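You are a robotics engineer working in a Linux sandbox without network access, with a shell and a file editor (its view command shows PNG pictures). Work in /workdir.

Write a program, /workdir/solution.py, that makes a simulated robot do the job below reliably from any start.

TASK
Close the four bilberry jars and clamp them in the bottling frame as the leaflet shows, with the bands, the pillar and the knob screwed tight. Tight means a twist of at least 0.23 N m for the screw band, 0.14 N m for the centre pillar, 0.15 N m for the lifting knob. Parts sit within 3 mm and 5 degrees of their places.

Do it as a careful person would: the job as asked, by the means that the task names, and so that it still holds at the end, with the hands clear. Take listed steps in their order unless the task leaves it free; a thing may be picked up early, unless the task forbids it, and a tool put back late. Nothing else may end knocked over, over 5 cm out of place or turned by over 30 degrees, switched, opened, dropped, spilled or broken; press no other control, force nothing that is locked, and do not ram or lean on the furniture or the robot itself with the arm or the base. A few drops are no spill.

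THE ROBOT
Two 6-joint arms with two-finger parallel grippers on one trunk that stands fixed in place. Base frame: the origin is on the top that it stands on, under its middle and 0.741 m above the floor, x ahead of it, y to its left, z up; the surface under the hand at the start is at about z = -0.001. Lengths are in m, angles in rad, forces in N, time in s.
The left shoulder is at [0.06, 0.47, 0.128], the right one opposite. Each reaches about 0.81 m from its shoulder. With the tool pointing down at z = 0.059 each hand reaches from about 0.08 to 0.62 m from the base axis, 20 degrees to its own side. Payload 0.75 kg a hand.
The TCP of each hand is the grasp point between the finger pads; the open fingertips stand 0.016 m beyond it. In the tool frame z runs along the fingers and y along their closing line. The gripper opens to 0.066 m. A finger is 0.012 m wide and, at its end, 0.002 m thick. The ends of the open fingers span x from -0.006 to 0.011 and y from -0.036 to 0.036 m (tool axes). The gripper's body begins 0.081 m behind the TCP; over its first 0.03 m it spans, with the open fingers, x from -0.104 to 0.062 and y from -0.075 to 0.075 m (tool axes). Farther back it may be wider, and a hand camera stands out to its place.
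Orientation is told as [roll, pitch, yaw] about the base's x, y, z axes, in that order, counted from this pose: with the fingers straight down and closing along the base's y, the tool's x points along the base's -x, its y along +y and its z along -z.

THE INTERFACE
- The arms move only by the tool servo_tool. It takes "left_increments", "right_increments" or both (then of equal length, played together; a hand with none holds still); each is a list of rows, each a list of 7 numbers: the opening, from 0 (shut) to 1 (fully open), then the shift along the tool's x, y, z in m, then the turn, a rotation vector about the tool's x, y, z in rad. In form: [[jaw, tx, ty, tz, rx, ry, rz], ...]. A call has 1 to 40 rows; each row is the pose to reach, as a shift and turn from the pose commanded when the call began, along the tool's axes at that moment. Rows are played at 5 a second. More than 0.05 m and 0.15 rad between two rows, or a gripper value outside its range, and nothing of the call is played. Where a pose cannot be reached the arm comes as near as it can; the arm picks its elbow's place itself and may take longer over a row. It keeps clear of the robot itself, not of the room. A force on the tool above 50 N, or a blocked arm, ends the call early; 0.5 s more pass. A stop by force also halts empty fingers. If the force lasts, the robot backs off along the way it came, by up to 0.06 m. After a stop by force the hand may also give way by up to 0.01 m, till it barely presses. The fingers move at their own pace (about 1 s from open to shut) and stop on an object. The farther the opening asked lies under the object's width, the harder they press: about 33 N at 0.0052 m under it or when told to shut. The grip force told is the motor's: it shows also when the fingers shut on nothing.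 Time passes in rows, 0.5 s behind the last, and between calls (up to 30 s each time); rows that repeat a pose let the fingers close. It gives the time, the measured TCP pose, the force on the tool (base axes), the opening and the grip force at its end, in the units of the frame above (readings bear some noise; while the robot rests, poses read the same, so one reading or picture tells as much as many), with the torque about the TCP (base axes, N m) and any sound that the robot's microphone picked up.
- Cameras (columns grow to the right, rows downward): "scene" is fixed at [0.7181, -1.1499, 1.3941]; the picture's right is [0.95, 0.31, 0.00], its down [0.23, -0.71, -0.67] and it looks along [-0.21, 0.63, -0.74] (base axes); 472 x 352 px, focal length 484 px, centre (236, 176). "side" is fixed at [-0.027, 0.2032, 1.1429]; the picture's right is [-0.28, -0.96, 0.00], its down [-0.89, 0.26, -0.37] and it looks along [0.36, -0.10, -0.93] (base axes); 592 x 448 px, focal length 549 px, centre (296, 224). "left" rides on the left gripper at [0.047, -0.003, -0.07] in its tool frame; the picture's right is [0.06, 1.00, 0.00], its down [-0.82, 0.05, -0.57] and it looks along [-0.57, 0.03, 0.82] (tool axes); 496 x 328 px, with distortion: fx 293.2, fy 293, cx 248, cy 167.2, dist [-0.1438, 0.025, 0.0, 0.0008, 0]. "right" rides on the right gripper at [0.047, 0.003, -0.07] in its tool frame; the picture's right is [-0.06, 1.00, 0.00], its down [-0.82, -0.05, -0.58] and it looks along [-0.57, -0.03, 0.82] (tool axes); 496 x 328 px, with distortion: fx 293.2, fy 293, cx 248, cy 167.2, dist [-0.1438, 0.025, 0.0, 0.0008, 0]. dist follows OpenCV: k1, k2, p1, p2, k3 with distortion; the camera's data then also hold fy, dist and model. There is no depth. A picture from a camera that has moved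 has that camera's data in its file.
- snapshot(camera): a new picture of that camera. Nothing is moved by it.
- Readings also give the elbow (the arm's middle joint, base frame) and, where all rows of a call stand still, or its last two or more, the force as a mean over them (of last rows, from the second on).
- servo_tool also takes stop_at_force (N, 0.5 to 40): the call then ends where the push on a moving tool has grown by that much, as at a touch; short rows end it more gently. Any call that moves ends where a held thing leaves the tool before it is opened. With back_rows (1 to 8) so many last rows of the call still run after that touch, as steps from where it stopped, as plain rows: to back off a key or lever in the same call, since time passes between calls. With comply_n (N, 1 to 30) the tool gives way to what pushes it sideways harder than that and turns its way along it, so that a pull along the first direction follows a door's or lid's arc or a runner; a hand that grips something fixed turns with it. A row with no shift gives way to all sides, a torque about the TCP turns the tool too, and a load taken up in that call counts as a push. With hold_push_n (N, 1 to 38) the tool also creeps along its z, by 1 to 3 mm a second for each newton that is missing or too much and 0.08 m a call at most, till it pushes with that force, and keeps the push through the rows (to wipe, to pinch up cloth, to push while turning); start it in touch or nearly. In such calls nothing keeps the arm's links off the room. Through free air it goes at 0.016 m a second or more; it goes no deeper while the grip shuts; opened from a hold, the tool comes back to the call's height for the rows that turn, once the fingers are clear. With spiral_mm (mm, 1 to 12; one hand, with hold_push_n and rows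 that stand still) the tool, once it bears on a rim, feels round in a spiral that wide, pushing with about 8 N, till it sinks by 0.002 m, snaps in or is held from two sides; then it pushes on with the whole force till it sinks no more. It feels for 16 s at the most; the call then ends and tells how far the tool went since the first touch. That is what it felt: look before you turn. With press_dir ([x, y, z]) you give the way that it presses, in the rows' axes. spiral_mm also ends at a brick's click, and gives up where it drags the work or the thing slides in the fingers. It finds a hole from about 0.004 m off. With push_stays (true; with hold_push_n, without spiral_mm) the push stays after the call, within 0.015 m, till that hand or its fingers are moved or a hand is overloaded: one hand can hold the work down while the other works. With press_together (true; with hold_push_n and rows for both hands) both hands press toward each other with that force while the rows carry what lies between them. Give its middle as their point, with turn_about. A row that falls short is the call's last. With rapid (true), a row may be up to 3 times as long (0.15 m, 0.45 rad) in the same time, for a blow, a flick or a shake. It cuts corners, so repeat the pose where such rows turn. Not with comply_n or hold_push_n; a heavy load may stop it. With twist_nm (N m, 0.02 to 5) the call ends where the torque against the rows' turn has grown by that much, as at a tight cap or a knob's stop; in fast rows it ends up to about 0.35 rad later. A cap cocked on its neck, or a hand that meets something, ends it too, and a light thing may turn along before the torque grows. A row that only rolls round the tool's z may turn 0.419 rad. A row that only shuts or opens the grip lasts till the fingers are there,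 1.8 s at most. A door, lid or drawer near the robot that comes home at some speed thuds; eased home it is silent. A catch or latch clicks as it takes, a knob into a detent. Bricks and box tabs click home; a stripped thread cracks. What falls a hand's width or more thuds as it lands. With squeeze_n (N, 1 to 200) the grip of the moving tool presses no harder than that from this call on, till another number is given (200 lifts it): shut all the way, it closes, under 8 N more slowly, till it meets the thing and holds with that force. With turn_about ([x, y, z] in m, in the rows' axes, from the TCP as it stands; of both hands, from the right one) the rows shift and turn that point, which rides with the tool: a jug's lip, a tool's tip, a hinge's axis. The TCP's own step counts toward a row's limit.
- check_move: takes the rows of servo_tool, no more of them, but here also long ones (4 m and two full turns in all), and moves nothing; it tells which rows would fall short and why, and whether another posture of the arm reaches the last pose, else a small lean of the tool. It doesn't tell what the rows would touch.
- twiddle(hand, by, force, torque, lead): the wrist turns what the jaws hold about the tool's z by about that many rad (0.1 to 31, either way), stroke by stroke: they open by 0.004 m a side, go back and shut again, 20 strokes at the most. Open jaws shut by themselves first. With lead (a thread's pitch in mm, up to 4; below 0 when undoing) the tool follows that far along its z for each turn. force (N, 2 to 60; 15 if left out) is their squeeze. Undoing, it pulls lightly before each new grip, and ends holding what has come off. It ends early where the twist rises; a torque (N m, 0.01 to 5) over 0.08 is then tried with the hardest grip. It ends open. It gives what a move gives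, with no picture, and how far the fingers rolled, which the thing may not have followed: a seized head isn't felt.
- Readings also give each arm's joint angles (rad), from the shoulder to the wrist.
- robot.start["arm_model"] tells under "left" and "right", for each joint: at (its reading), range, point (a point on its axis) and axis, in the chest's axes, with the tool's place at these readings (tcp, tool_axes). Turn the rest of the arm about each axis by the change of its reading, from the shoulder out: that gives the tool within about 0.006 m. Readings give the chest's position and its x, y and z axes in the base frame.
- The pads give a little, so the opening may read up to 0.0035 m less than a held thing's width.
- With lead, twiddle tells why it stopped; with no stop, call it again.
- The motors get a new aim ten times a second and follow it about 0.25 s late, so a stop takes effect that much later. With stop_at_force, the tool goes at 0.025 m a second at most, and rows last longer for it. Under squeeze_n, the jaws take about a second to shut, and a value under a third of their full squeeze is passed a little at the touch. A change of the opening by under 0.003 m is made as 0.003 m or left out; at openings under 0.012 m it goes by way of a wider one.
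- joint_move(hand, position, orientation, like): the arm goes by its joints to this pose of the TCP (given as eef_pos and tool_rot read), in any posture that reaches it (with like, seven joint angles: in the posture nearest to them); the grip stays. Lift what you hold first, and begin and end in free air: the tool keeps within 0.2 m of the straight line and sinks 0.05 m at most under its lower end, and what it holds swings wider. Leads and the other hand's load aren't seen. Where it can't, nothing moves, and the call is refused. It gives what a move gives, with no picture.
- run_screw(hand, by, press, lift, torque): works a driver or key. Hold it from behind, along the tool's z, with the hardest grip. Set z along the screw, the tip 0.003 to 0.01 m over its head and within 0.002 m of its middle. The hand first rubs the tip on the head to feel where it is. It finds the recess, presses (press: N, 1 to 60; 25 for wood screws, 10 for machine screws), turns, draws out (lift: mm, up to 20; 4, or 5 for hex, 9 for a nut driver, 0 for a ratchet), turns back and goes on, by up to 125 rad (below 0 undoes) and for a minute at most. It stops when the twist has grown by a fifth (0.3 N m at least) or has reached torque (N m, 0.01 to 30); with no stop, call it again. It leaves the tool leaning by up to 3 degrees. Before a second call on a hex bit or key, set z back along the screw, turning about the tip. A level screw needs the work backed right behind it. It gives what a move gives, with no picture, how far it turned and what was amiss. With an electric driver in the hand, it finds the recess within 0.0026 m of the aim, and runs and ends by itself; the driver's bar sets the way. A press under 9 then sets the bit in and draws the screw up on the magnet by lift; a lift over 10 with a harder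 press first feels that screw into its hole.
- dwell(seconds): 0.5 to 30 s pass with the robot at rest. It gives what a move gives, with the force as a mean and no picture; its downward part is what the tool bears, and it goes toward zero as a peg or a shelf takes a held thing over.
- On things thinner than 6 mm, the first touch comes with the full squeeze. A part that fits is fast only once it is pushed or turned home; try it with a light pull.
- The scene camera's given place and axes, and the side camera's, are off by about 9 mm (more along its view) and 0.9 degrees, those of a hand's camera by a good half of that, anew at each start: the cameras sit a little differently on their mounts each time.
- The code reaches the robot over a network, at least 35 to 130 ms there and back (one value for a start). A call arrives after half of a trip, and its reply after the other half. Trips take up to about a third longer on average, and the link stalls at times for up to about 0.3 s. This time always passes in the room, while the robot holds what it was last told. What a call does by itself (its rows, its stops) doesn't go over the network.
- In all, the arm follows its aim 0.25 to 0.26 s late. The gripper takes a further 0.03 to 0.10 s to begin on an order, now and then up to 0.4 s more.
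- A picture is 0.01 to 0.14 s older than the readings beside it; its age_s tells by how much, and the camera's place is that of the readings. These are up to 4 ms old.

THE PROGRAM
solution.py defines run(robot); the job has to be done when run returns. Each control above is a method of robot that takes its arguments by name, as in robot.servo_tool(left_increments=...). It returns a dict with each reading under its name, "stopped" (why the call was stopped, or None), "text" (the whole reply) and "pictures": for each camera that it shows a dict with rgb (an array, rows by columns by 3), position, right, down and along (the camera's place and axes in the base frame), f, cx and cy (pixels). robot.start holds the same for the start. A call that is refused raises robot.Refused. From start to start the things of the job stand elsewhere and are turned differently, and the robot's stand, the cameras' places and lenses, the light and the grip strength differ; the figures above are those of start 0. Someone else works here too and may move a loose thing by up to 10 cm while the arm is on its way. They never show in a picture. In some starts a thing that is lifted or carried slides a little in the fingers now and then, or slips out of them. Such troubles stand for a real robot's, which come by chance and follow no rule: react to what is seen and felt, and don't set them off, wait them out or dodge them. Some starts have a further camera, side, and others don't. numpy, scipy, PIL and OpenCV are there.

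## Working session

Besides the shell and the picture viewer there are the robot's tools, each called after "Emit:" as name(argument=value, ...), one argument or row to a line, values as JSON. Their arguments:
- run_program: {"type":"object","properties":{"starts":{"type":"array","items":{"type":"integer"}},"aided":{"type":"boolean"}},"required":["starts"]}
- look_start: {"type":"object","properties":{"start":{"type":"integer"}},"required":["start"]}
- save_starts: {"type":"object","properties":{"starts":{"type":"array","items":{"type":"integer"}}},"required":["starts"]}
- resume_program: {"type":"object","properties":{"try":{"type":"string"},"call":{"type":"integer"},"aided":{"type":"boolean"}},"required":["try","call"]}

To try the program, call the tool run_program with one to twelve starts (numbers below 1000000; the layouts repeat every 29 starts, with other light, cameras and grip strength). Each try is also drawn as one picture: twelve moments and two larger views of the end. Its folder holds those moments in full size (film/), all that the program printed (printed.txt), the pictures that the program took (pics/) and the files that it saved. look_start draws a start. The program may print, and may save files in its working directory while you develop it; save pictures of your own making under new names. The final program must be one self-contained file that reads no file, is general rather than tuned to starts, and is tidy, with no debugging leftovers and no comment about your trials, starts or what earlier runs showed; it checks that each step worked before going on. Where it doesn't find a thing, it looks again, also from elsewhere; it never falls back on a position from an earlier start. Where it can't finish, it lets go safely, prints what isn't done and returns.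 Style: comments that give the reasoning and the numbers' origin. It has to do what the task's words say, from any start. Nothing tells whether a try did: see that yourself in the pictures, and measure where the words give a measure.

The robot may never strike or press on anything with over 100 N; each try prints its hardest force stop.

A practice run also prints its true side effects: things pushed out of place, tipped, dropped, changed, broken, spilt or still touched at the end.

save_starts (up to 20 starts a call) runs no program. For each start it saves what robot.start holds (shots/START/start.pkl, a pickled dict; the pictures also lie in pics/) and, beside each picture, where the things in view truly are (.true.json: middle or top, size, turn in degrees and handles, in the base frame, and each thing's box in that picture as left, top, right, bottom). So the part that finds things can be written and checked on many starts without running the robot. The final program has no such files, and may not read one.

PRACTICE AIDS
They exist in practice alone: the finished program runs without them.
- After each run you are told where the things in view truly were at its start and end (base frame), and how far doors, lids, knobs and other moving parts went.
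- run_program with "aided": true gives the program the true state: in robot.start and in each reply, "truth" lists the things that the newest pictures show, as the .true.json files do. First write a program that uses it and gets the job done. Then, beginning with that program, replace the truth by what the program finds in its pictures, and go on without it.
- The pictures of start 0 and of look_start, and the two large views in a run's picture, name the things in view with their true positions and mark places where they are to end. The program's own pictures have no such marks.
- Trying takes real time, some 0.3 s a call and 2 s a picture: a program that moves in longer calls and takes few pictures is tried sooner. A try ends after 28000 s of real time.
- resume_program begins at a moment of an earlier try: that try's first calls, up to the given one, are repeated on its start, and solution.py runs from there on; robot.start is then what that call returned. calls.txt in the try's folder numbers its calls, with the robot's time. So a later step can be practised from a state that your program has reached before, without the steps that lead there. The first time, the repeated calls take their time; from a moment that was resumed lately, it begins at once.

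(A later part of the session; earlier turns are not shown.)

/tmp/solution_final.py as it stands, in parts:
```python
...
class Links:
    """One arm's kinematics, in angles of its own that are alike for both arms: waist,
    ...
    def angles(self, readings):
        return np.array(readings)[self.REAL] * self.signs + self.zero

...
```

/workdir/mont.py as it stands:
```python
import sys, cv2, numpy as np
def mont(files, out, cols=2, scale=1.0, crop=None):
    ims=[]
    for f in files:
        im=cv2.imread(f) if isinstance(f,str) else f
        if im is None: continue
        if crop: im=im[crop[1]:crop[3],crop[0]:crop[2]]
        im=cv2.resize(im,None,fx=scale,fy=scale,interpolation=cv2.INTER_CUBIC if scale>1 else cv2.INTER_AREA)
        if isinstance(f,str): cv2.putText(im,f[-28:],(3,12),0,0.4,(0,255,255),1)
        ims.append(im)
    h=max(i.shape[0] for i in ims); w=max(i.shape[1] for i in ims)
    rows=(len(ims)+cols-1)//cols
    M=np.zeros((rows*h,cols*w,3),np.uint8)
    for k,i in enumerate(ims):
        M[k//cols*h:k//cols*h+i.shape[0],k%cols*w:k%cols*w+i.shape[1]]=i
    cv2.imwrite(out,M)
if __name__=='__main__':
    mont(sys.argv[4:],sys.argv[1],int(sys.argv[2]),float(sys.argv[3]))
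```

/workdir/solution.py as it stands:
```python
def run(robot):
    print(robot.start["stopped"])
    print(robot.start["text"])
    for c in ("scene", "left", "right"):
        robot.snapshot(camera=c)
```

```bash
cd /workdir && cp /tmp/solution_final.py solution.py && md5sum solution.py; ls runs/055_start1051/pics | grep png; python3 mont.py /tmp/s1051.png 3 1.2 $(ls -v runs/055_start1051/pics/*.png | tail -3); sed -n 50,76p runs/054_start1051/calls.txt
```

```text
fe7bdd4529d399371cb05a22f8e19ac4  solution.py
086_scene.png
087_left.png
088_right.png
50 89.2 s servo_tool
51 90.0 s joint_move
52 95.6 s servo_tool
53 95.6 s snapshot
54 100.0 s servo_tool
55 100.1 s snapshot
56 103.3 s servo_tool
57 105.7 s servo_tool
58 108.0 s servo_tool
59 109.6 s servo_tool
60 111.0 s servo_tool
61 112.0 s servo_tool
62 113.6 s servo_tool
63 115.9 s servo_tool
64 117.5 s servo_tool
65 118.9 s servo_tool
66 119.8 s servo_tool
67 121.2 s servo_tool
68 123.7 s servo_tool
69 125.2 s servo_tool
70 126.0 s joint_move
71 127.8 s servo_tool
72 128.6 s joint_move
73 146.1 s servo_tool
74 146.2 s snapshot
75 149.9 s servo_tool
76 150.9 s servo_tool
```

View /tmp/s1051.png

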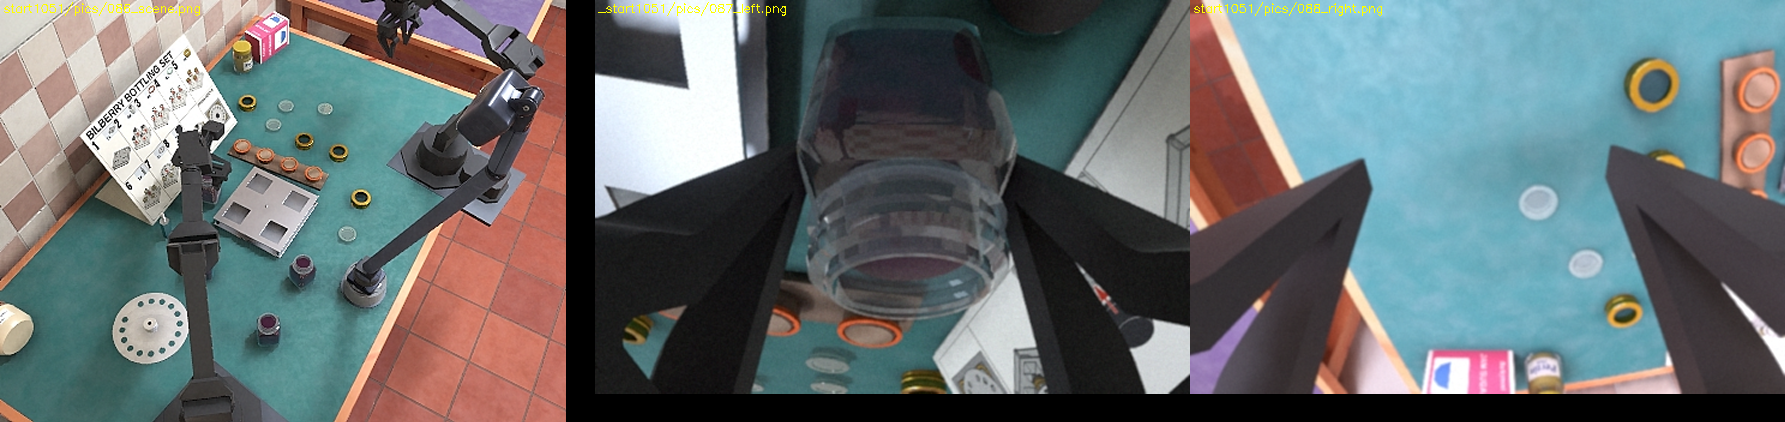

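```bash
cd /workdir && sed -n 1,235p solution.py
```

```text
"""Closes four bilberry jars and clamps them in the bottling frame.

The leaflet's order is kept: jars, sealing rings, glass discs, screw bands, centre pillar,
keeper plate, lifting knob.

The arms' readings are off by degrees and the fits are about a millimetre wide, so the hand
cameras do the measuring:
  1. Both hands look over the table. Those pictures find the parts and the free room, and
     they calibrate each arm (joint offsets, sag, camera mount) and the table's height.
  2. Each part is looked at again from close by before it is taken, then in the fingers
     together with the frame before it is set in, and once more after it is let go.
Lengths are in m, angles in rad, forces in N.
"""
import copy
import functools
import itertools
from collections import namedtuple

import cv2
import numpy as np
from scipy import ndimage
from scipy.optimize import linear_sum_assignment, lsq_linear
from scipy.spatial.transform import Rotation


class Trouble(Exception):
    """A step did not work; the message says which and how."""


class Stuck(Exception):
    """The job cannot go on; the message says why."""


# ----------------------------------------------------------------------------------------
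# Geometry and kinematics
# ----------------------------------------------------------------------------------------

UP = np.array([0.0, 0.0, 1.0])
DOWN = np.diag([-1.0, 1.0, -1.0])  # the tool's axes at roll = pitch = yaw = 0


def rotation(vector):
    return Rotation.from_rotvec(np.reshape(vector, (-1, 3))).as_matrix().reshape(np.shape(vector) + (3,))


def rotation_vector(matrix):
    return Rotation.from_matrix(matrix).as_rotvec()


def about_z(angle):
    return (np.multiply.outer(np.cos(angle), [[1, 0, 0], [0, 1, 0], [0, 0, 0]]) + np.diag(UP)
            + np.multiply.outer(np.sin(angle), [[0, -1, 0], [1, 0, 0], [0, 0, 0]]))


def about_y(angle):
    return np.roll(about_z(angle), (-1, -1), (-2, -1))


def wrap(angle, period=2 * np.pi):
    return (angle + period / 2) % period - period / 2


def norm(vectors):
    return np.sqrt(np.einsum("...i,...i", vectors, vectors))


def unit(vectors):
    return vectors / np.maximum(norm(vectors), 1e-12)[..., None]


def bearing(vector):
    return np.arctan2(vector[..., 1], vector[..., 0])


def carried(offset):
    """Turns a shift and turn about one point into the same motion about a point `offset` away."""
    matrix = np.eye(6)
    matrix[:3, 3:] = np.cross(np.eye(3), offset).T
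    return matrix


def tool_axes(yaw, lean=0.0):
    """Fingers down, closing line level; with lean > 0 they point ahead, along the yaw."""
    return about_z(yaw) @ about_y(-lean) @ DOWN


def yaw_of(axes):
    return np.arctan2(-axes[..., 0, 1], axes[..., 1, 1])


def tilt_of(axes):
    """How far a tool's or a part's z is from plumb."""
    return np.arccos(np.minimum(abs(axes[..., 2, 2]), 1))


def lean_of(axes):
    return -np.arcsin(axes[..., 2, 0])


def ahead_of(axes):
    """The level direction in which a hand's camera looks."""
    return about_z(yaw_of(axes))[..., 0]


class Links:
    """One arm's kinematics, in angles of its own that are alike for both arms: waist,
    shoulder (0 upright), elbow (0 straight), forearm roll, wrist pitch, wrist roll."""

    REAL = [0, 1, 3, 4, 5, 6]  # the third of the seven readings belongs to no joint

    def __init__(self, model, chest):
        points = np.array(model["point"])[self.REAL] + chest
        self.shoulder, elbow, wrist = points[1], points[2], points[4]
        upper, fore = elbow - self.shoulder, wrist - elbow
        hand = np.array(model["tcp"]) + chest - wrist
        self.lengths = norm(np.array([upper, fore, hand]))
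        axes = np.array(model["axis"])[self.REAL]
        self.signs = np.sign([axes[0, 2], 1, 1, axes[3] @ fore, 1, axes[5] @ hand])
        # The upper arm is cranked: it is not upright when the shoulder reads zero.
        crank = np.arctan2(upper @ np.cross(axes[1], UP), upper[2]) - model["at"][1]
        self.zero = np.array([0, crank, -crank, 0, 0, 0])
        self.low, self.high = np.sort([self.angles(end) for end in np.transpose(model["range"])], 0)

    def angles(self, readings):
        return np.array(readings)[self.REAL] * self.signs + self.zero

    def chain(self, angles):
        """The elbow, the wrist, the TCP, the tool's axes and the six joints' axes."""
        a = np.moveaxis(np.asarray(angles), -1, 0)
        waist = about_z(a[0])
        fore = waist @ about_y(a[1] + a[2])
        rolled = fore @ about_z(a[3])
        tool = rolled @ about_y(a[4]) @ about_z(a[5])
        elbow = self.shoulder + self.lengths[0] * (waist @ about_y(a[1]))[..., 2]
        wrist = elbow + self.lengths[1] * fore[..., 2]
        tcp = wrist + self.lengths[2] * tool[..., 2]
        axes = [waist[..., 2], waist[..., 1], waist[..., 1], fore[..., 2], rolled[..., 1], tool[..., 2]]
        return elbow, wrist, tcp, tool, np.stack(axes, -2)

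    def pose(self, angles):
        return self.chain(angles)[2:4]

    def jacobian(self, angles):
        """Shift of the TCP and turn of the tool (rows) for each joint (columns)."""
        elbow, wrist, tcp, _, axes = self.chain(angles)
        pivots = np.array([self.shoulder, self.shoulder, elbow, wrist, wrist, wrist])
        return np.vstack([np.cross(axes, tcp - pivots).T, axes.T])

    def levers(self, angles):
        """Gravity's lever at each joint, the weight taken to sit in the gripper's body."""
        elbow, wrist, tcp, _, axes = self.chain(angles)
        pivots = np.array([self.shoulder, self.shoulder, elbow, wrist, wrist, wrist])
        return -np.cross(axes, (wrist + tcp) / 2 - pivots)[:, 2]

    def solve(self, tcp, axes):
        """The elbow-up angles for poses; out of reach, the elbow comes out straight."""
        upper, fore, hand = self.lengths
        wrist = tcp - hand * axes[..., 2] - self.shoulder
        waist = bearing(wrist)
        elbow = np.arccos(np.clip((norm(wrist) ** 2 - upper**2 - fore**2) / (2 * upper * fore), -1, 1))
        shoulder = np.arctan2(norm(wrist[..., :2]), wrist[..., 2]) - np.arctan2(
            fore * np.sin(elbow), upper + fore * np.cos(elbow))
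        rest = np.swapaxes(about_z(waist) @ about_y(shoulder + elbow), -1, -2) @ axes
        return np.stack([waist, shoulder, elbow, np.arctan2(rest[..., 1, 2], rest[..., 0, 2]),
                         np.arccos(np.clip(rest[..., 2, 2], -1, 1)),
                         np.arctan2(rest[..., 2, 1], -rest[..., 2, 0])], -1)


# ----------------------------------------------------------------------------------------
# Moving an arm
# ----------------------------------------------------------------------------------------

OPEN = 0.066  # the gripper's full opening
TIP = 0.016  # the fingertips stand this far beyond the TCP
SHOULDER, ROLL = np.eye(6)[[1, 5]]
STIFFNESS = 250  # of the shoulder, in N m for each rad


def gap_to_trunk(points):
    """The trunk is a tube, 5 cm thick, that leans back by 17 degrees from 9 cm over the origin."""
    return norm(np.cross(points - 0.09 * UP, about_y(-0.3)[:, 2])) - 0.025


class Lag:
    """How far a joint's command has to lie beyond the angle at which it is to rest.

    Gravity pulls each joint below its command and friction holds it back against the way it
    last went; at the stretched shoulder the two ways lie 0.045 rad (25 mm) apart. The first
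    guesses below are this kind of arm's; a Kalman filter for each joint rescales them from
    every free move and keeps a drifting rest, which also takes up a load's weight.
    """

    SAG = np.array([0, -0.057, -0.016, 0, 0, 0])  # rad per m of gravity's lever
    PLAY = np.array([0.003, 0.009, 0.008, 0.003, 0.006, 0.003])  # half of friction's band
    PLAY_PER_LEVER = np.array([0, 0.026, 0, 0, 0, 0])
    SCATTER = 0.004  # of the place where a joint comes to rest

    def __init__(self):
        self.state = np.tile([0.0, 1.0, 1.0], (6, 1))  # rest, factor of SAG, factor of PLAY
        self.spread = np.tile(np.diag([0.002**2, 0.3**2, 0.4**2]), (6, 1, 1))

    def terms(self, levers, way):
        play = self.PLAY + self.PLAY_PER_LEVER * abs(levers)
        return np.stack([np.ones(6), self.SAG * levers, way * play], 1)

    def expected(self, levers, way):
        return (self.terms(levers, way) * self.state).sum(1)

    def loosen(self, by):
        self.spread[:, 0, 0] += np.square(by)

    def learn(self, levers, way, lag, moved):
        self.loosen((self.SAG != 0) * min(0.0005 + 0.01 * abs(moved).max(), 0.002) + 0.0002)
        terms = self.terms(levers, way)
        for j in np.flatnonzero((abs(way) > 0.99) & (moved * way > 0.002)):
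            pull = self.spread[j] @ terms[j]
            gain = pull / (terms[j] @ pull + self.SCATTER**2)
            self.state[j] += gain * np.clip(lag[j] - terms[j] @ self.state[j], -0.015, 0.015)
            self.spread[j] -= np.outer(gain, pull)


class Arm:
    """One arm. Poses given to it and read from it are true ones, as far as calibrated."""

    def __init__(self, robot, name):
        self.robot, self.name = robot, name
        self.links = Links(robot.start["arm_model"][name], np.array(robot.start["chest position"]))
        self.side = np.sign(self.links.shoulder[1])
        # The joints' offsets (6), the foot's shift and turn (6), the camera's shift and turn (6).
        self.errors = np.zeros(18)
        self.lag, self.way = Lag(), np.zeros(6)
        self.opening, self.squeeze = OPEN, None
        self.grip = self.held = None  # how it holds a part, and that part in the tool frame
        self.table_tint = None  # as its camera shows it
        self.read(robot.start)
```

```bash
cd /workdir && sed '/^def run(robot):/,$d' /tmp/solution_final.py > solution.py && cat >> solution.py <<'EOF'
def run(robot):
    print(robot.start["text"])
    for name in ("left", "right"):
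        if "arm_model" in robot.start:
            links = Links(robot.start["arm_model"][name], np.array(robot.start["chest position"]))
            print(name, links.angles(robot.start[f"{name}_joint angles"]).round(3))
    for c in ("scene", "left", "right"):
        robot.snapshot(camera=c)
EOF
```

```text
(no output)
```

Emit:
resume_program(
  try="054_start1051",
  call=68,
)

```text
start 1051: the program ran to its end; ended at 124 s after 3 calls; force stops 0; side effects: bottling jar2 is still touched; picture: runs/057_start1051/film.png
truly, at the start (base frame, m): bottling frame middle [0.321, -0.019, 0.022], turned -82.0 degrees; bilberry jar middle [0.1, 0.241, 0.039], turned 43.0 degrees; sealing ring middle [0.296, -0.191, 0.025], turned -78.0 degrees; glass disc middle [0.427, -0.424, 0.005], turned -169.0 degrees; bilberry jar middle [0.132, 0.073, 0.039], turned 168.0 degrees; sealing ring middle [0.368, -0.175, 0.025], turned -78.0 degrees; glass disc middle [0.526, -0.36, 0.005], turned -5.0 degrees; bilberry jar middle [0.489, 0.014, 0.039], turned 20.0 degrees; sealing ring middle [0.441, -0.159, 0.025], turned -78.0 degrees; glass disc middle [0.117, -0.098, 0.005], turned 155.0 degrees; bilberry jar middle [0.33, 0.216, 0.039], turned -51.0 degrees; sealing ring middle [0.513, -0.144, 0.025], turned -78.0 degrees; glass disc middle [0.507, -0.276, 0.005], turned -94.0 degrees; keeper plate middle [0.326, 0.395, 0.01], turned 91.0 degrees; screw band middle [0.396, -0.28, 0.009], turned -77.0 degrees; screw band middle [0.152, -0.211, 0.009], turned -89.0 degrees
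truly, at the end (base frame, m): bottling frame middle [0.321, -0.019, 0.022], turned -82.0 degrees; bilberry jar middle [0.1, 0.241, 0.039], turned 43.0 degrees; sealing ring middle [0.296, -0.191, 0.025], turned -78.0 degrees; glass disc middle [0.427, -0.424, 0.005], turned -169.0 degrees; bilberry jar middle [0.132, 0.073, 0.039], turned 168.0 degrees; sealing ring middle [0.368, -0.175, 0.025], turned -78.0 degrees; glass disc middle [0.526, -0.36, 0.005], turned -5.0 degrees; bilberry jar middle [0.488, 0.015, 0.081], turned 19.0 degrees; sealing ring middle [0.441, -0.159, 0.025], turned -78.0 degrees; glass disc middle [0.117, -0.098, 0.005], turned 155.0 degrees; bilberry jar middle [0.33, 0.216, 0.039], turned -51.0 degrees; sealing ring middle [0.513, -0.144, 0.025], turned -78.0 degrees; glass disc middle [0.507, -0.276, 0.005], turned -94.0 degrees; keeper plate middle [0.326, 0.395, 0.01], turned 91.0 degrees; screw band middle [0.396, -0.28, 0.009], turned -77.0 degrees; screw band middle [0.152, -0.211, 0.009], turned -89.0 degrees
time: 123.7
left_eef_pos: [0.4851, 0.0144, 0.0977]
left_tool_rot: [0.021, -0.292, -1.26]
left_wrist_force: [-16.2, 15.2, -8.2]
left_moment: [-0.19, -0.15, 0.02]
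left_gripper_width: 0.0522
left_grasp_force: 32.7
left_joint angles: [0.784, 0.888, 0.0, 0.621, 0.117, 1.363, -0.483]
left_elbow: [0.2522, 0.279, 0.271]
right_eef_pos: [0.2598, -0.4706, 0.2996]
right_tool_rot: [0.021, 0.098, -0.019]
right_wrist_force: [5.5, 0.6, 3.4]
right_moment: [0.06, -0.2, -0.02]
right_gripper_width: 0.0659
right_grasp_force: 0.0
right_joint angles: [-0.024, -0.433, 0.0, 1.758, 0.023, 1.916, 0.002]
right_elbow: [-0.012, -0.468, 0.425]
left joints allow a turn about the tool's z of: [2.443, -3.491]
chest position: [0.0, -0.0001, 0.1279]
chest axes: [[1.0, 0.0, -0.0001], [0.0, 1.0, 0.0], [0.0001, 0.0, 1.0]]
left [-0.784  1.084  0.425 -0.117  1.363  0.483]
right [-0.024 -0.237  1.562  0.023  1.916  0.002]
```

Emit:
resume_program(
  try="053_start1036",
  call=533,
)

```text
start 1036: the program ran to its end; ended at 974 s after 3 calls; force stops 1, the hardest at 50 N; side effects: none; picture: runs/058_start1036/film.png
truly, at the start (base frame, m): bottling frame middle [0.261, 0.158, 0.015], turned -99.0 degrees; bilberry jar middle [0.257, 0.457, 0.032], turned -94.0 degrees; sealing ring middle [0.216, 0.007, 0.018], turned -103.0 degrees; glass disc middle [0.426, 0.031, -0.002], turned -93.0 degrees; bilberry jar middle [0.474, 0.212, 0.032], turned -127.0 degrees; sealing ring middle [0.288, -0.01, 0.018], turned -103.0 degrees; glass disc middle [0.381, -0.234, -0.002], turned 73.0 degrees; bilberry jar middle [0.353, 0.348, 0.032], turned 103.0 degrees; sealing ring middle [0.36, -0.027, 0.018], turned -103.0 degrees; glass disc middle [0.291, -0.221, -0.002], turned 64.0 degrees; bilberry jar middle [0.442, 0.437, 0.032], turned -63.0 degrees; sealing ring middle [0.432, -0.044, 0.018], turned -103.0 degrees; glass disc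 middle [0.56, -0.283, -0.002], turned -113.0 degrees; keeper plate middle [0.363, 0.643, 0.003], turned -111.0 degrees; screw band middle [0.106, -0.04, 0.002], turned -177.0 degrees; screw band middle [0.116, -0.179, 0.002], turned 119.0 degrees
truly, at the end (base frame, m): bottling frame middle [0.261, 0.158, 0.015], turned -99.0 degrees; bilberry jar middle [0.196, 0.111, 0.039], turned 171.0 degrees; sealing ring middle [0.324, 0.204, 0.079], turned -130.0 degrees; glass disc middle [0.324, 0.204, 0.079], turned -33.0 degrees; bilberry jar middle [0.324, 0.205, 0.039], turned -99.0 degrees; sealing ring middle [0.213, 0.221, 0.079], turned 152.0 degrees; glass disc middle [0.381, -0.234, -0.002], turned 73.0 degrees; bilberry jar middle [0.307, 0.094, 0.039], turned -9.0 degrees; sealing ring middle [0.307, 0.093, 0.079], turned -133.0 degrees; glass disc middle [0.291, -0.221, -0.002], turned 64.0 degrees; bilberry jar middle [0.213, 0.222, 0.039], turned 171.0 degrees; sealing ring middle [0.196, 0.11, 0.079], turned 146.0 degrees; glass disc middle [0.56, -0.283, -0.002], turned -113.0 degrees; keeper plate middle [0.363, 0.643, 0.003], turned -111.0 degrees; screw band middle [0.106, -0.04, 0.002], turned -177.0 degrees; screw band middle [0.116, -0.179, 0.002], turned 119.0 degrees
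time: 974.0
left_eef_pos: [0.2668, 0.4652, 0.3014]
left_tool_rot: [-0.024, 0.086, 0.0]
left_wrist_force: [1.5, -0.7, -5.1]
left_mean force: [0.61, -0.45, -4.67]
left_moment: [0.01, -0.26, 0.01]
left_gripper_width: 0.0659
left_grasp_force: 0.1
left_joint angles: [0.0, -0.415, 0.0, 1.738, 0.026, 1.906, 0.007]
left_elbow: [-0.007, 0.47, 0.4269]
right_eef_pos: [0.2588, -0.4726, 0.2988]
right_tool_rot: [0.037, 0.112, -0.038]
right_wrist_force: [1.1, -1.0, 1.0]
right_mean force: [0.29, -0.16, 1.6]
right_moment: [0.05, 0.22, 0.0]
right_gripper_width: 0.0659
right_grasp_force: 0.0
right_joint angles: [-0.049, -0.428, 0.0, 1.758, 0.038, 1.925, 0.003]
right_elbow: [-0.0101, -0.4671, 0.4259]
left joints allow a turn about the tool's z of: [2.967, -2.967]
chest position: [-0.0001, 0.0001, 0.1281]
chest axes: [[1.0, 0.0, 0.0], [0.0, 1.0, 0.0], [0.0, 0.0, 1.0]]
stops so far: 1, the hardest at 50 N
left [ 0.    -0.219  1.542 -0.026  1.906 -0.007]
right [-0.049 -0.232  1.562  0.038  1.925  0.003]
```

```bash
cd /workdir && cp solution.py /tmp/probe_text.py && cp /tmp/solution_final.py solution.py && md5sum solution.py
```

```text
fe7bdd4529d399371cb05a22f8e19ac4  solution.py
```

```bash
cd /workdir && cp /tmp/probe_text.py solution.py
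```

```text
(no output)
```

Emit:
resume_program(
  try="053_start1036",
  call=388,
)

```text
start 1036: the program ran to its end; ended at 712 s after 3 calls; force stops 0; side effects: none; picture: runs/059_start1036/film.png
truly, at the start (base frame, m): bottling frame middle [0.261, 0.158, 0.015], turned -99.0 degrees; bilberry jar middle [0.257, 0.457, 0.032], turned -94.0 degrees; sealing ring middle [0.216, 0.007, 0.018], turned -103.0 degrees; glass disc middle [0.426, 0.031, -0.002], turned -93.0 degrees; bilberry jar middle [0.474, 0.212, 0.032], turned -127.0 degrees; sealing ring middle [0.288, -0.01, 0.018], turned -103.0 degrees; glass disc middle [0.381, -0.234, -0.002], turned 73.0 degrees; bilberry jar middle [0.353, 0.348, 0.032], turned 103.0 degrees; sealing ring middle [0.36, -0.027, 0.018], turned -103.0 degrees; glass disc middle [0.291, -0.221, -0.002], turned 64.0 degrees; bilberry jar middle [0.442, 0.437, 0.032], turned -63.0 degrees; sealing ring middle [0.432, -0.044, 0.018], turned -103.0 degrees; glass disc middle [0.56, -0.283, -0.002], turned -113.0 degrees; keeper plate middle [0.363, 0.643, 0.003], turned -111.0 degrees; screw band middle [0.106, -0.04, 0.002], turned -177.0 degrees; screw band middle [0.116, -0.179, 0.002], turned 119.0 degrees
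truly, at the end (base frame, m): bottling frame middle [0.261, 0.158, 0.015], turned -99.0 degrees; bilberry jar middle [0.197, 0.111, 0.039], turned 172.0 degrees; sealing ring middle [0.324, 0.204, 0.079], turned -133.0 degrees; glass disc middle [0.426, 0.031, -0.002], turned -93.0 degrees; bilberry jar middle [0.324, 0.205, 0.039], turned -99.0 degrees; sealing ring middle [0.213, 0.221, 0.079], turned 152.0 degrees; glass disc middle [0.381, -0.234, -0.002], turned 73.0 degrees; bilberry jar middle [0.307, 0.094, 0.039], turned -9.0 degrees; sealing ring middle [0.307, 0.093, 0.079], turned -133.0 degrees; glass disc middle [0.291, -0.221, -0.002], turned 64.0 degrees; bilberry jar middle [0.213, 0.222, 0.039], turned 171.0 degrees; sealing ring middle [0.431, -0.046, 0.018], turned -103.0 degrees; glass disc middle [0.56, -0.283, -0.002], turned -113.0 degrees; keeper plate middle [0.363, 0.643, 0.003], turned -111.0 degrees; screw band middle [0.106, -0.04, 0.002], turned -177.0 degrees; screw band middle [0.116, -0.179, 0.002], turned 119.0 degrees
time: 711.4
left_eef_pos: [0.2639, 0.4664, 0.3034]
left_tool_rot: [-0.024, 0.075, 0.01]
left_wrist_force: [1.0, -0.9, -5.6]
left_mean force: [0.41, -0.47, -4.93]
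left_moment: [0.06, -0.26, 0.05]
left_gripper_width: 0.0659
left_grasp_force: 0.1
left_joint angles: [-0.007, -0.429, 0.0, 1.742, 0.026, 1.906, 0.012]
left_elbow: [-0.011, 0.47, 0.4259]
right_eef_pos: [0.2572, -0.4722, 0.2979]
right_tool_rot: [0.035, 0.115, -0.038]
right_wrist_force: [4.8, -1.3, 1.3]
right_mean force: [3.93, -0.53, 1.92]
right_moment: [0.06, -0.05, 0.0]
right_gripper_width: 0.0659
right_grasp_force: 0.0
right_joint angles: [-0.045, -0.431, 0.0, 1.765, 0.037, 1.925, 0.005]
right_elbow: [-0.0111, -0.4671, 0.4249]
left joints allow a turn about the tool's z of: [2.967, -2.967]
chest position: [-0.0001, 0.0001, 0.1281]
chest axes: [[1.0, 0.0, 0.0], [0.0, 1.0, 0.0], [0.0, 0.0, 1.0]]
left [ 0.007 -0.233  1.546 -0.026  1.906 -0.012]
right [-0.045 -0.235  1.569  0.037  1.925  0.005]
```

Emit:
resume_program(
  try="053_start1036",
  call=517,
)

```text
start 1036: the program ran to its end; ended at 951 s after 3 calls; force stops 0; side effects: bottling lid0 is still touched; picture: runs/060_start1036/film.png
truly, at the start (base frame, m): bottling frame middle [0.261, 0.158, 0.015], turned -99.0 degrees; bilberry jar middle [0.257, 0.457, 0.032], turned -94.0 degrees; sealing ring middle [0.216, 0.007, 0.018], turned -103.0 degrees; glass disc middle [0.426, 0.031, -0.002], turned -93.0 degrees; bilberry jar middle [0.474, 0.212, 0.032], turned -127.0 degrees; sealing ring middle [0.288, -0.01, 0.018], turned -103.0 degrees; glass disc middle [0.381, -0.234, -0.002], turned 73.0 degrees; bilberry jar middle [0.353, 0.348, 0.032], turned 103.0 degrees; sealing ring middle [0.36, -0.027, 0.018], turned -103.0 degrees; glass disc middle [0.291, -0.221, -0.002], turned 64.0 degrees; bilberry jar middle [0.442, 0.437, 0.032], turned -63.0 degrees; sealing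 ring middle [0.432, -0.044, 0.018], turned -103.0 degrees; glass disc middle [0.56, -0.283, -0.002], turned -113.0 degrees; keeper plate middle [0.363, 0.643, 0.003], turned -111.0 degrees; screw band middle [0.106, -0.04, 0.002], turned -177.0 degrees; screw band middle [0.116, -0.179, 0.002], turned 119.0 degrees
truly, at the end (base frame, m): bottling frame middle [0.261, 0.158, 0.015], turned -99.0 degrees; bilberry jar middle [0.196, 0.111, 0.039], turned 171.0 degrees; sealing ring middle [0.324, 0.204, 0.079], turned -133.0 degrees; glass disc middle [0.274, 0.26, 0.123], turned -33.0 degrees; bilberry jar middle [0.324, 0.205, 0.039], turned -99.0 degrees; sealing ring middle [0.213, 0.221, 0.079], turned 152.0 degrees; glass disc middle [0.381, -0.234, -0.002], turned 73.0 degrees; bilberry jar middle [0.307, 0.094, 0.039], turned -9.0 degrees; sealing ring middle [0.307, 0.093, 0.079], turned -133.0 degrees; glass disc middle [0.291, -0.221, -0.002], turned 64.0 degrees; bilberry jar middle [0.213, 0.222, 0.039], turned 171.0 degrees; sealing ring middle [0.196, 0.11, 0.079], turned 146.0 degrees; glass disc middle [0.56, -0.283, -0.002], turned -113.0 degrees; keeper plate middle [0.363, 0.643, 0.003], turned -111.0 degrees; screw band middle [0.106, -0.04, 0.002], turned -177.0 degrees; screw band middle [0.116, -0.179, 0.002], turned 119.0 degrees
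taken
left [-0.78  -0.026  1.925 -0.026  1.114 -0.01 ]
right [-0.049 -0.232  1.562  0.038  1.925  0.002]
```

```bash
cd /workdir && cp /tmp/solution_final.py solution.py && md5sum solution.py; sed -n 500,536p runs/053_start1036/calls.txt; cat runs/053_start1036/printed.txt
```

```text
fe7bdd4529d399371cb05a22f8e19ac4  solution.py
500 916.8 s servo_tool
501 917.9 s servo_tool
502 919.1 s servo_tool
503 920.8 s servo_tool
504 920.8 s snapshot
505 927.6 s servo_tool
506 927.7 s snapshot
507 931.7 s servo_tool
508 931.8 s snapshot
509 933.0 s servo_tool
510 935.4 s servo_tool
511 936.9 s servo_tool
512 938.1 s servo_tool
513 939.1 s servo_tool
514 941.2 s servo_tool
515 943.8 s servo_tool
516 950.8 s servo_tool
517 950.9 s snapshot
518 952.8 s servo_tool
519 954.0 s servo_tool
520 956.4 s servo_tool
521 957.9 s servo_tool
522 959.3 s servo_tool
523 960.5 s servo_tool
524 961.6 s servo_tool
525 962.9 s servo_tool
526 964.1 s servo_tool
527 965.1 s servo_tool
528 966.2 s servo_tool
529 967.4 s servo_tool
530 968.6 s servo_tool
531 968.6 s snapshot
532 970.0 s joint_move
533 974.0 s servo_tool
534 974.8 s joint_move
535 980.2 s servo_tool
536 980.2 s snapshot
Trying again, because the jar is not where it was.
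Trying again, because the sealing ring sits askew.
Trying again, because the sealing ring sits askew.
The screw band is tight: 0.33 N m after 2.0 turns.
The screw band is tight: 0.36 N m after 2.0 turns.
The screw band is tight: 0.36 N m after 2.0 turns.
The screw band is tight: 0.38 N m after 2.0 turns.
The centre pillar is tight: 0.20 N m after 3.0 turns.
The lifting knob is tight: 0.23 N m after 6.0 turns.
```

```bash
cd /workdir && cp /tmp/probe_text.py solution.py
```

```text
(no output)
```

Emit:
resume_program(
  try="053_start1036",
  call=524,
)

```text
start 1036: the program ran to its end; ended at 962 s after 3 calls; force stops 0; side effects: bottling ring0 is still touched; bottling lid0 is still touched; picture: runs/061_start1036/film.png
truly, at the start (base frame, m): bottling frame middle [0.261, 0.158, 0.015], turned -99.0 degrees; bilberry jar middle [0.257, 0.457, 0.032], turned -94.0 degrees; sealing ring middle [0.216, 0.007, 0.018], turned -103.0 degrees; glass disc middle [0.426, 0.031, -0.002], turned -93.0 degrees; bilberry jar middle [0.474, 0.212, 0.032], turned -127.0 degrees; sealing ring middle [0.288, -0.01, 0.018], turned -103.0 degrees; glass disc middle [0.381, -0.234, -0.002], turned 73.0 degrees; bilberry jar middle [0.353, 0.348, 0.032], turned 103.0 degrees; sealing ring middle [0.36, -0.027, 0.018], turned -103.0 degrees; glass disc middle [0.291, -0.221, -0.002], turned 64.0 degrees; bilberry jar middle [0.442, 0.437, 0.032], turned -63.0 degrees; sealing ring middle [0.432, -0.044, 0.018], turned -103.0 degrees; glass disc middle [0.56, -0.283, -0.002], turned -113.0 degrees; keeper plate middle [0.363, 0.643, 0.003], turned -111.0 degrees; screw band middle [0.106, -0.04, 0.002], turned -177.0 degrees; screw band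 middle [0.116, -0.179, 0.002], turned 119.0 degrees
truly, at the end (base frame, m): bottling frame middle [0.261, 0.158, 0.015], turned -99.0 degrees; bilberry jar middle [0.196, 0.111, 0.039], turned 171.0 degrees; sealing ring middle [0.324, 0.204, 0.079], turned -133.0 degrees; glass disc middle [0.323, 0.205, 0.082], turned -33.0 degrees; bilberry jar middle [0.324, 0.205, 0.039], turned -99.0 degrees; sealing ring middle [0.213, 0.221, 0.079], turned 152.0 degrees; glass disc middle [0.381, -0.234, -0.002], turned 73.0 degrees; bilberry jar middle [0.307, 0.094, 0.039], turned -9.0 degrees; sealing ring middle [0.307, 0.093, 0.079], turned -133.0 degrees; glass disc middle [0.291, -0.221, -0.002], turned 64.0 degrees; bilberry jar middle [0.213, 0.222, 0.039], turned 171.0 degrees; sealing ring middle [0.196, 0.11, 0.079], turned 146.0 degrees; glass disc middle [0.56, -0.283, -0.002], turned -113.0 degrees; keeper plate middle [0.363, 0.643, 0.003], turned -111.0 degrees; screw band middle [0.106, -0.04, 0.002], turned -177.0 degrees; screw band middle [0.116, -0.179, 0.002], turned 119.0 degrees
time: 961.6
left_eef_pos: [0.321, 0.1997, 0.0984]
left_tool_rot: [-0.017, -0.108, -0.761]
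left_wrist_force: [-1.3, 1.9, 2.1]
left_moment: [0.15, 0.16, -0.01]
left_gripper_width: 0.0445
left_grasp_force: 16.2
left_joint angles: [0.796, 0.075, 0.0, 1.929, 0.016, 1.03, 0.026]
left_elbow: [0.1169, 0.4121, 0.4228]
right_eef_pos: [0.2588, -0.4726, 0.2987]
right_tool_rot: [0.037, 0.111, -0.038]
right_wrist_force: [5.8, 0.8, 3.4]
right_moment: [0.04, -0.21, -0.02]
right_gripper_width: 0.0659
right_grasp_force: 0.2
right_joint angles: [-0.049, -0.428, 0.0, 1.758, 0.038, 1.925, 0.002]
right_elbow: [-0.01, -0.4671, 0.4261]
left joints allow a turn about the tool's z of: [2.967, -2.967]
chest position: [-0.0001, 0.0001, 0.1281]
chest axes: [[1.0, 0.0, 0.0], [0.0, 1.0, 0.0], [0.0, 0.0, 1.0]]
left [-0.796  0.271  1.733 -0.016  1.03  -0.026]
right [-0.049 -0.232  1.562  0.038  1.925  0.002]
```

```bash
cd /workdir && cp /tmp/solution_final.py solution.py; sed -n 1560,1680p solution.py
```

```text
        stops = [first, leave, *((spot, pose[1]) for spot in spots for pose in (first, last)), arrive, last]
        way = [(arm.within_reach(place, tool, 0.55), tool)
               for pair in itertools.pairwise(stops) for place, tool in arm.arc(*pair)]
        ways.append((cost(way), way))
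        if ways[-1][0] < cost([first, last]) + 1:
            break
    way = min(ways, key=lambda entry: entry[0] + 0.02 * len(entry[1]))[1]
    return between((arm.tcp, arm.axes), first, 0.025, 1) + way + between(last, (tcp, axes), 0.025, 1)


# ----------------------------------------------------------------------------------------
# Handling one part
# ----------------------------------------------------------------------------------------

GENTLY = 25  # the least growth of the force that the joints' friction cannot feign
WRIST_FRICTION = 0.06  # N m; the most twist that the wrist reads while it rolls freely


def approach(arm, tcp, axes):
    """Level to above a pose, then down to it."""
    over = arm.within_reach(np.array([*tcp[:2], arm.tcp[2]]), axes), axes
    if arm.go(between((arm.tcp, arm.axes), over, 0.025, 0.13) + between(over, (tcp, axes), 0.012, 0.13)):
        arm.fix_command()
        arm.line(tcp, axes, 0.012, stop_at_force=GENTLY)
    if arm.burden > 3:  # in free air it stays under 1 N m
        raise Trouble(f"something is in the {arm.name} hand's way")


def tilted_back(arm, point, axes, drop):
    """The axes that turn into the given ones while the shoulder lowers a point by `drop`."""
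    motion = arm.motion_at(point)[:, 1]
    return rotation(motion[3:] * drop / motion[2]) @ axes


def straddle(arm, aim, axes, beyond):
    """Lowers the open fingers to a grip and gently `beyond` it, unless their tips stand on something."""
    for _ in range(3):  # the shoulder sticks and slips, and may end some millimetres too deep
        arm.creep(PADS, aim + 0.007 * UP, tilted_back(arm, PADS, axes, 0.007))
        arm.centre(PADS, aim, 0.0008)
        arm.lower(PADS, aim[2], beyond)
        arm.poise()
        if arm.tool.at(PADS)[2] > aim[2] - beyond - 0.002:
            break


def close_on(scene, arm, part, axes):
    """Lowers the fingers round a part and closes them. Returns where they aimed, and with which axes."""
    grip, beyond = arm.grip, 0
    grounded = part.top[2] < scene.frame.top[2] + 0.01
    if part.shape is RING:  # too low for a grip by sight alone; but on a jar there is no ground to feel for
        beyond = 0.005 if grounded else MM
    for turn in (0, 0.26, 0.13):
        if turn:
            arm.set_fingers(grip.gape)
            beside = about_z([turn, -turn]) @ axes
            axes = beside[grip_costs(scene, arm, part, grip, beside).argmin()]
        aim = grip_place(part, grip, axes) + axes @ PADS
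        straddle(arm, aim, axes, beyond)
        arm.set_fingers(grip.width if grip is CRADLE else 0, grip.squeeze)
        # Pads that have bitten into a ring's 4 mm wall drag it along as they open, so they try beside that place.
        if not (grip.y and grounded and 0.002 < arm.width < 0.00365):
            break
    return aim, axes


def level_axes(arm, axes, seat, rise):
    """The planned axes, corrected for how the part sits in the fingers, as far as reach allows."""
    for share in (1, 0.5, 0):
        level = rotation(share * (arm.grip is not CRADLE) * np.cross(axes @ arm.held.axes[:, 2], UP)) @ axes
        if seat.shape is JAR:
            level = about_z(wrap(yaw_of(seat.axes) - yaw_of(level @ arm.held.axes), np.pi / 2)) @ level
        if arm.reaches(seat.top + rise * UP - level @ arm.held.top, level):
            break
    return level


def set_down(arm, axes, seat, fit):
    """Centres the held part over its seat and lowers it till it rests. Tells how much too high."""
    foot, aim = arm.held.foot, seat.foot
    axes, hook = level_axes(arm, axes, seat, fit.entry + 0.01), np.zeros(3)
    if fit is FITS[RING]:
        # The ring's free side goes first, low and a little too far, and is drawn back against the neck.
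        axes, hook = rotation(0.05 * ahead_of(axes)) @ axes, -0.0015 * axes[:, 1] * [1, 1, 0]
    rest = max(fit.thread, fit.ledge + ((foot - FINGER[1:3]) @ axes[2]).max())
    entry = max(fit.entry, rest)
    inside = max(entry - 0.006, rest)

    def height():
        return arm.tool.at(foot)[2] - aim[2]

    def sink(level, passed, radii):
        """Lowers the part toward a level, and stirs it while it rests on a rim above `passed`."""
        for radius in (0, *radii):
            if radius:
                arm.stir(foot, aim, radius, 16, True)
            arm.lower(foot, aim[2] + level, 0.005 if level == rest else 0.001)
            if height() < passed:
                return True
        return False

    start = tilted_back(arm, foot, axes, 0.01)
    approach(arm, aim + hook + (entry + 0.014) * UP - start @ foot, start)
    arm.creep(foot, aim + hook + (entry + 0.009) * UP, start)
    arm.centre(foot, aim + hook + entry * UP, 0.0005 if fit.entry else 0.005)
    if sink(inside, max(entry - 0.0025, inside + 0.002), (0.004, 0.006, 0.008) if fit.entry else ()) and inside > rest:
        if inside > rest + 0.004:
            arm.creep(foot, np.array([*arm.tool.at(foot)[:2], aim[2] + rest + 0.003]), axes, 0.01)
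        sink(rest, rest + 0.0035, (0.003, 0.005))
    if hook.any():
        shake = np.outer([0, 1, -1, 0.5, 0], MM * ahead_of(axes))
        arm.sway(foot, np.linspace(0, aim - 0.8 * hook - arm.tool.at(foot), 5) + shake, True)
    return height() - rest


def set_on_stud(arm, axes, seat, fit):
    """The same for the knob. It takes the stud only from within 1 mm, and then sinks by a mere
    3.5 mm, which sight cannot tell. So the stud's end is felt first, 5 mm off the middle."""
    error = set_down(arm, axes, Thing(KNOB, seat.top + fit.entry * UP + 0.005 * axes[:, 1]), Fit())
    # It may also catch half way down, so the 2 mm that count as home begin 1 mm too low.
    home = seat.top + (error - MM) * UP
    for attempt in range(12):  # the tries spread from the middle like a sunflower's seeds
```

```bash
cd /workdir && cp /tmp/probe_text.py solution.py
```

```text
(no output)
```

Emit:
resume_program(
  try="053_start1036",
  call=525,
)

```text
start 1036: the program ran to its end; ended at 963 s after 3 calls; force stops 1, the hardest at 50 N; side effects: bottling ring0 is still touched; bottling lid0 is still touched; picture: runs/062_start1036/film.png
truly, at the start (base frame, m): bottling frame middle [0.261, 0.158, 0.015], turned -99.0 degrees; bilberry jar middle [0.257, 0.457, 0.032], turned -94.0 degrees; sealing ring middle [0.216, 0.007, 0.018], turned -103.0 degrees; glass disc middle [0.426, 0.031, -0.002], turned -93.0 degrees; bilberry jar middle [0.474, 0.212, 0.032], turned -127.0 degrees; sealing ring middle [0.288, -0.01, 0.018], turned -103.0 degrees; glass disc middle [0.381, -0.234, -0.002], turned 73.0 degrees; bilberry jar middle [0.353, 0.348, 0.032], turned 103.0 degrees; sealing ring middle [0.36, -0.027, 0.018], turned -103.0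 degrees; glass disc middle [0.291, -0.221, -0.002], turned 64.0 degrees; bilberry jar middle [0.442, 0.437, 0.032], turned -63.0 degrees; sealing ring middle [0.432, -0.044, 0.018], turned -103.0 degrees; glass disc middle [0.56, -0.283, -0.002], turned -113.0 degrees; keeper plate middle [0.363, 0.643, 0.003], turned -111.0 degrees; screw band middle [0.106, -0.04, 0.002], turned -177.0 degrees; screw band middle [0.116, -0.179, 0.002], turned 119.0 degrees
truly, at the end (base frame, m): bottling frame middle [0.261, 0.158, 0.015], turned -99.0 degrees; bilberry jar middle [0.196, 0.111, 0.039], turned 171.0 degrees; sealing ring middle [0.324, 0.204, 0.078], turned -131.0 degrees; glass disc middle [0.324, 0.204, 0.082], turned -33.0 degrees; bilberry jar middle [0.324, 0.205, 0.039], turned -99.0 degrees; sealing ring middle [0.213, 0.221, 0.079], turned 152.0 degrees; glass disc middle [0.381, -0.234, -0.002], turned 73.0 degrees; bilberry jar middle [0.307, 0.094, 0.039], turned -9.0 degrees; sealing ring middle [0.307, 0.093, 0.079], turned -133.0 degrees; glass disc middle [0.291, -0.221, -0.002], turned 64.0 degrees; bilberry jar middle [0.213, 0.222, 0.039], turned 171.0 degrees; sealing ring middle [0.196, 0.11, 0.079], turned 146.0 degrees; glass disc middle [0.56, -0.283, -0.002], turned -113.0 degrees; keeper plate middle [0.363, 0.643, 0.003], turned -111.0 degrees; screw band middle [0.106, -0.04, 0.002], turned -177.0 degrees; screw band middle [0.116, -0.179, 0.002], turned 119.0 degrees
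time: 962.9
left_eef_pos: [0.3215, 0.1988, 0.098]
left_tool_rot: [-0.017, -0.108, -0.759]
left_wrist_force: [1.5, -0.7, 4.7]
left_moment: [0.1, 0.03, -0.01]
left_gripper_width: 0.0445
left_grasp_force: 16.2
left_joint angles: [0.796, 0.079, 0.0, 1.925, 0.016, 1.03, 0.028]
left_elbow: [0.1179, 0.4111, 0.4218]
right_eef_pos: [0.2588, -0.4725, 0.2988]
right_tool_rot: [0.037, 0.111, -0.038]
right_wrist_force: [1.2, 0.4, 2.6]
right_moment: [0.03, 0.16, -0.02]
right_gripper_width: 0.0659
right_grasp_force: 0.2
right_joint angles: [-0.049, -0.428, 0.0, 1.758, 0.038, 1.925, 0.003]
right_elbow: [-0.01, -0.4671, 0.4261]
left joints allow a turn about the tool's z of: [2.967, -2.967]
chest position: [-0.0001, 0.0001, 0.1281]
chest axes: [[1.0, 0.0, 0.0001], [0.0, 1.0, 0.0001], [-0.0001, -0.0001, 1.0]]
stops so far: 1, the hardest at 50 N
stopped in row 3 (left hand): the force on the tool passed its limit at 50 N (the readings are from after the stop); the commanded pose is now the measured one
left [-0.796  0.275  1.729 -0.016  1.03  -0.028]
right [-0.049 -0.232  1.562  0.038  1.925  0.003]
```

Emit:
resume_program(
  try="053_start1036",
  call=526,
)

```text
start 1036: the program ran to its end; ended at 964 s after 3 calls; force stops 1, the hardest at 50 N; side effects: bottling ring0 is still touched; bottling lid0 is still touched; picture: runs/063_start1036/film.png
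truly, at the start (base frame, m): bottling frame middle [0.261, 0.158, 0.015], turned -99.0 degrees; bilberry jar middle [0.257, 0.457, 0.032], turned -94.0 degrees; sealing ring middle [0.216, 0.007, 0.018], turned -103.0 degrees; glass disc middle [0.426, 0.031, -0.002], turned -93.0 degrees; bilberry jar middle [0.474, 0.212, 0.032], turned -127.0 degrees; sealing ring middle [0.288, -0.01, 0.018], turned -103.0 degrees; glass disc middle [0.381, -0.234, -0.002], turned 73.0 degrees; bilberry jar middle [0.353, 0.348, 0.032], turned 103.0 degrees; sealing ring middle [0.36, -0.027, 0.018], turned -103.0 degrees; glass disc middle [0.291, -0.221, -0.002], turned 64.0 degrees; bilberry jar middle [0.442, 0.437, 0.032], turned -63.0 degrees; sealing ring middle [0.432, -0.044, 0.018], turned -103.0 degrees; glass disc middle [0.56, -0.283, -0.002], turned -113.0 degrees; keeper plate middle [0.363, 0.643, 0.003], turned -111.0 degrees; screw band middle [0.106, -0.04, 0.002], turned -177.0 degrees; screw band middle [0.116, -0.179, 0.002], turned 119.0 degrees
truly, at the end (base frame, m): bottling frame middle [0.261, 0.158, 0.015], turned -99.0 degrees; bilberry jar middle [0.196, 0.111, 0.039], turned 171.0 degrees; sealing ring middle [0.324, 0.204, 0.078], turned -131.0 degrees; glass disc middle [0.324, 0.204, 0.082], turned -33.0 degrees; bilberry jar middle [0.324, 0.205, 0.039], turned -99.0 degrees; sealing ring middle [0.213, 0.221, 0.079], turned 152.0 degrees; glass disc middle [0.381, -0.234, -0.002], turned 73.0 degrees; bilberry jar middle [0.307, 0.094, 0.039], turned -9.0 degrees; sealing ring middle [0.307, 0.093, 0.079], turned -133.0 degrees; glass disc middle [0.291, -0.221, -0.002], turned 64.0 degrees; bilberry jar middle [0.213, 0.222, 0.039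], turned 171.0 degrees; sealing ring middle [0.196, 0.11, 0.079], turned 146.0 degrees; glass disc middle [0.56, -0.283, -0.002], turned -113.0 degrees; keeper plate middle [0.363, 0.643, 0.003], turned -111.0 degrees; screw band middle [0.106, -0.04, 0.002], turned -177.0 degrees; screw band middle [0.116, -0.179, 0.002], turned 119.0 degrees
time: 964.1
left_eef_pos: [0.3215, 0.1988, 0.0979]
left_tool_rot: [-0.017, -0.108, -0.759]
left_wrist_force: [-1.6, 2.3, 3.7]
left_moment: [-0.12, -0.15, 0.0]
left_gripper_width: 0.0445
left_grasp_force: 16.2
left_joint angles: [0.796, 0.079, 0.0, 1.925, 0.016, 1.03, 0.028]
left_elbow: [0.1179, 0.4111, 0.4218]
right_eef_pos: [0.2588, -0.4725, 0.2988]
right_tool_rot: [0.037, 0.111, -0.038]
right_wrist_force: [1.2, 0.4, 2.6]
right_moment: [0.03, 0.16, -0.02]
right_gripper_width: 0.0659
right_grasp_force: 0.2
right_joint angles: [-0.049, -0.428, 0.0, 1.758, 0.038, 1.925, 0.003]
right_elbow: [-0.01, -0.4671, 0.4261]
left joints allow a turn about the tool's z of: [2.967, -2.967]
chest position: [-0.0001, 0.0001, 0.1281]
chest axes: [[1.0, 0.0, 0.0001], [0.0, 1.0, 0.0], [-0.0001, 0.0, 1.0]]
stops so far: 1, the hardest at 50 N
left [-0.796  0.275  1.729 -0.016  1.03  -0.028]
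right [-0.049 -0.232  1.562  0.038  1.925  0.003]
```

```bash
cd /workdir && cp /tmp/solution_final.py solution.py
```

```text
(no output)
```

```bash
cd /workdir && cmp solution.py runs/054_start1040/solution.py && echo "identical to the tried program"
```

```text
identical to the tried program
```

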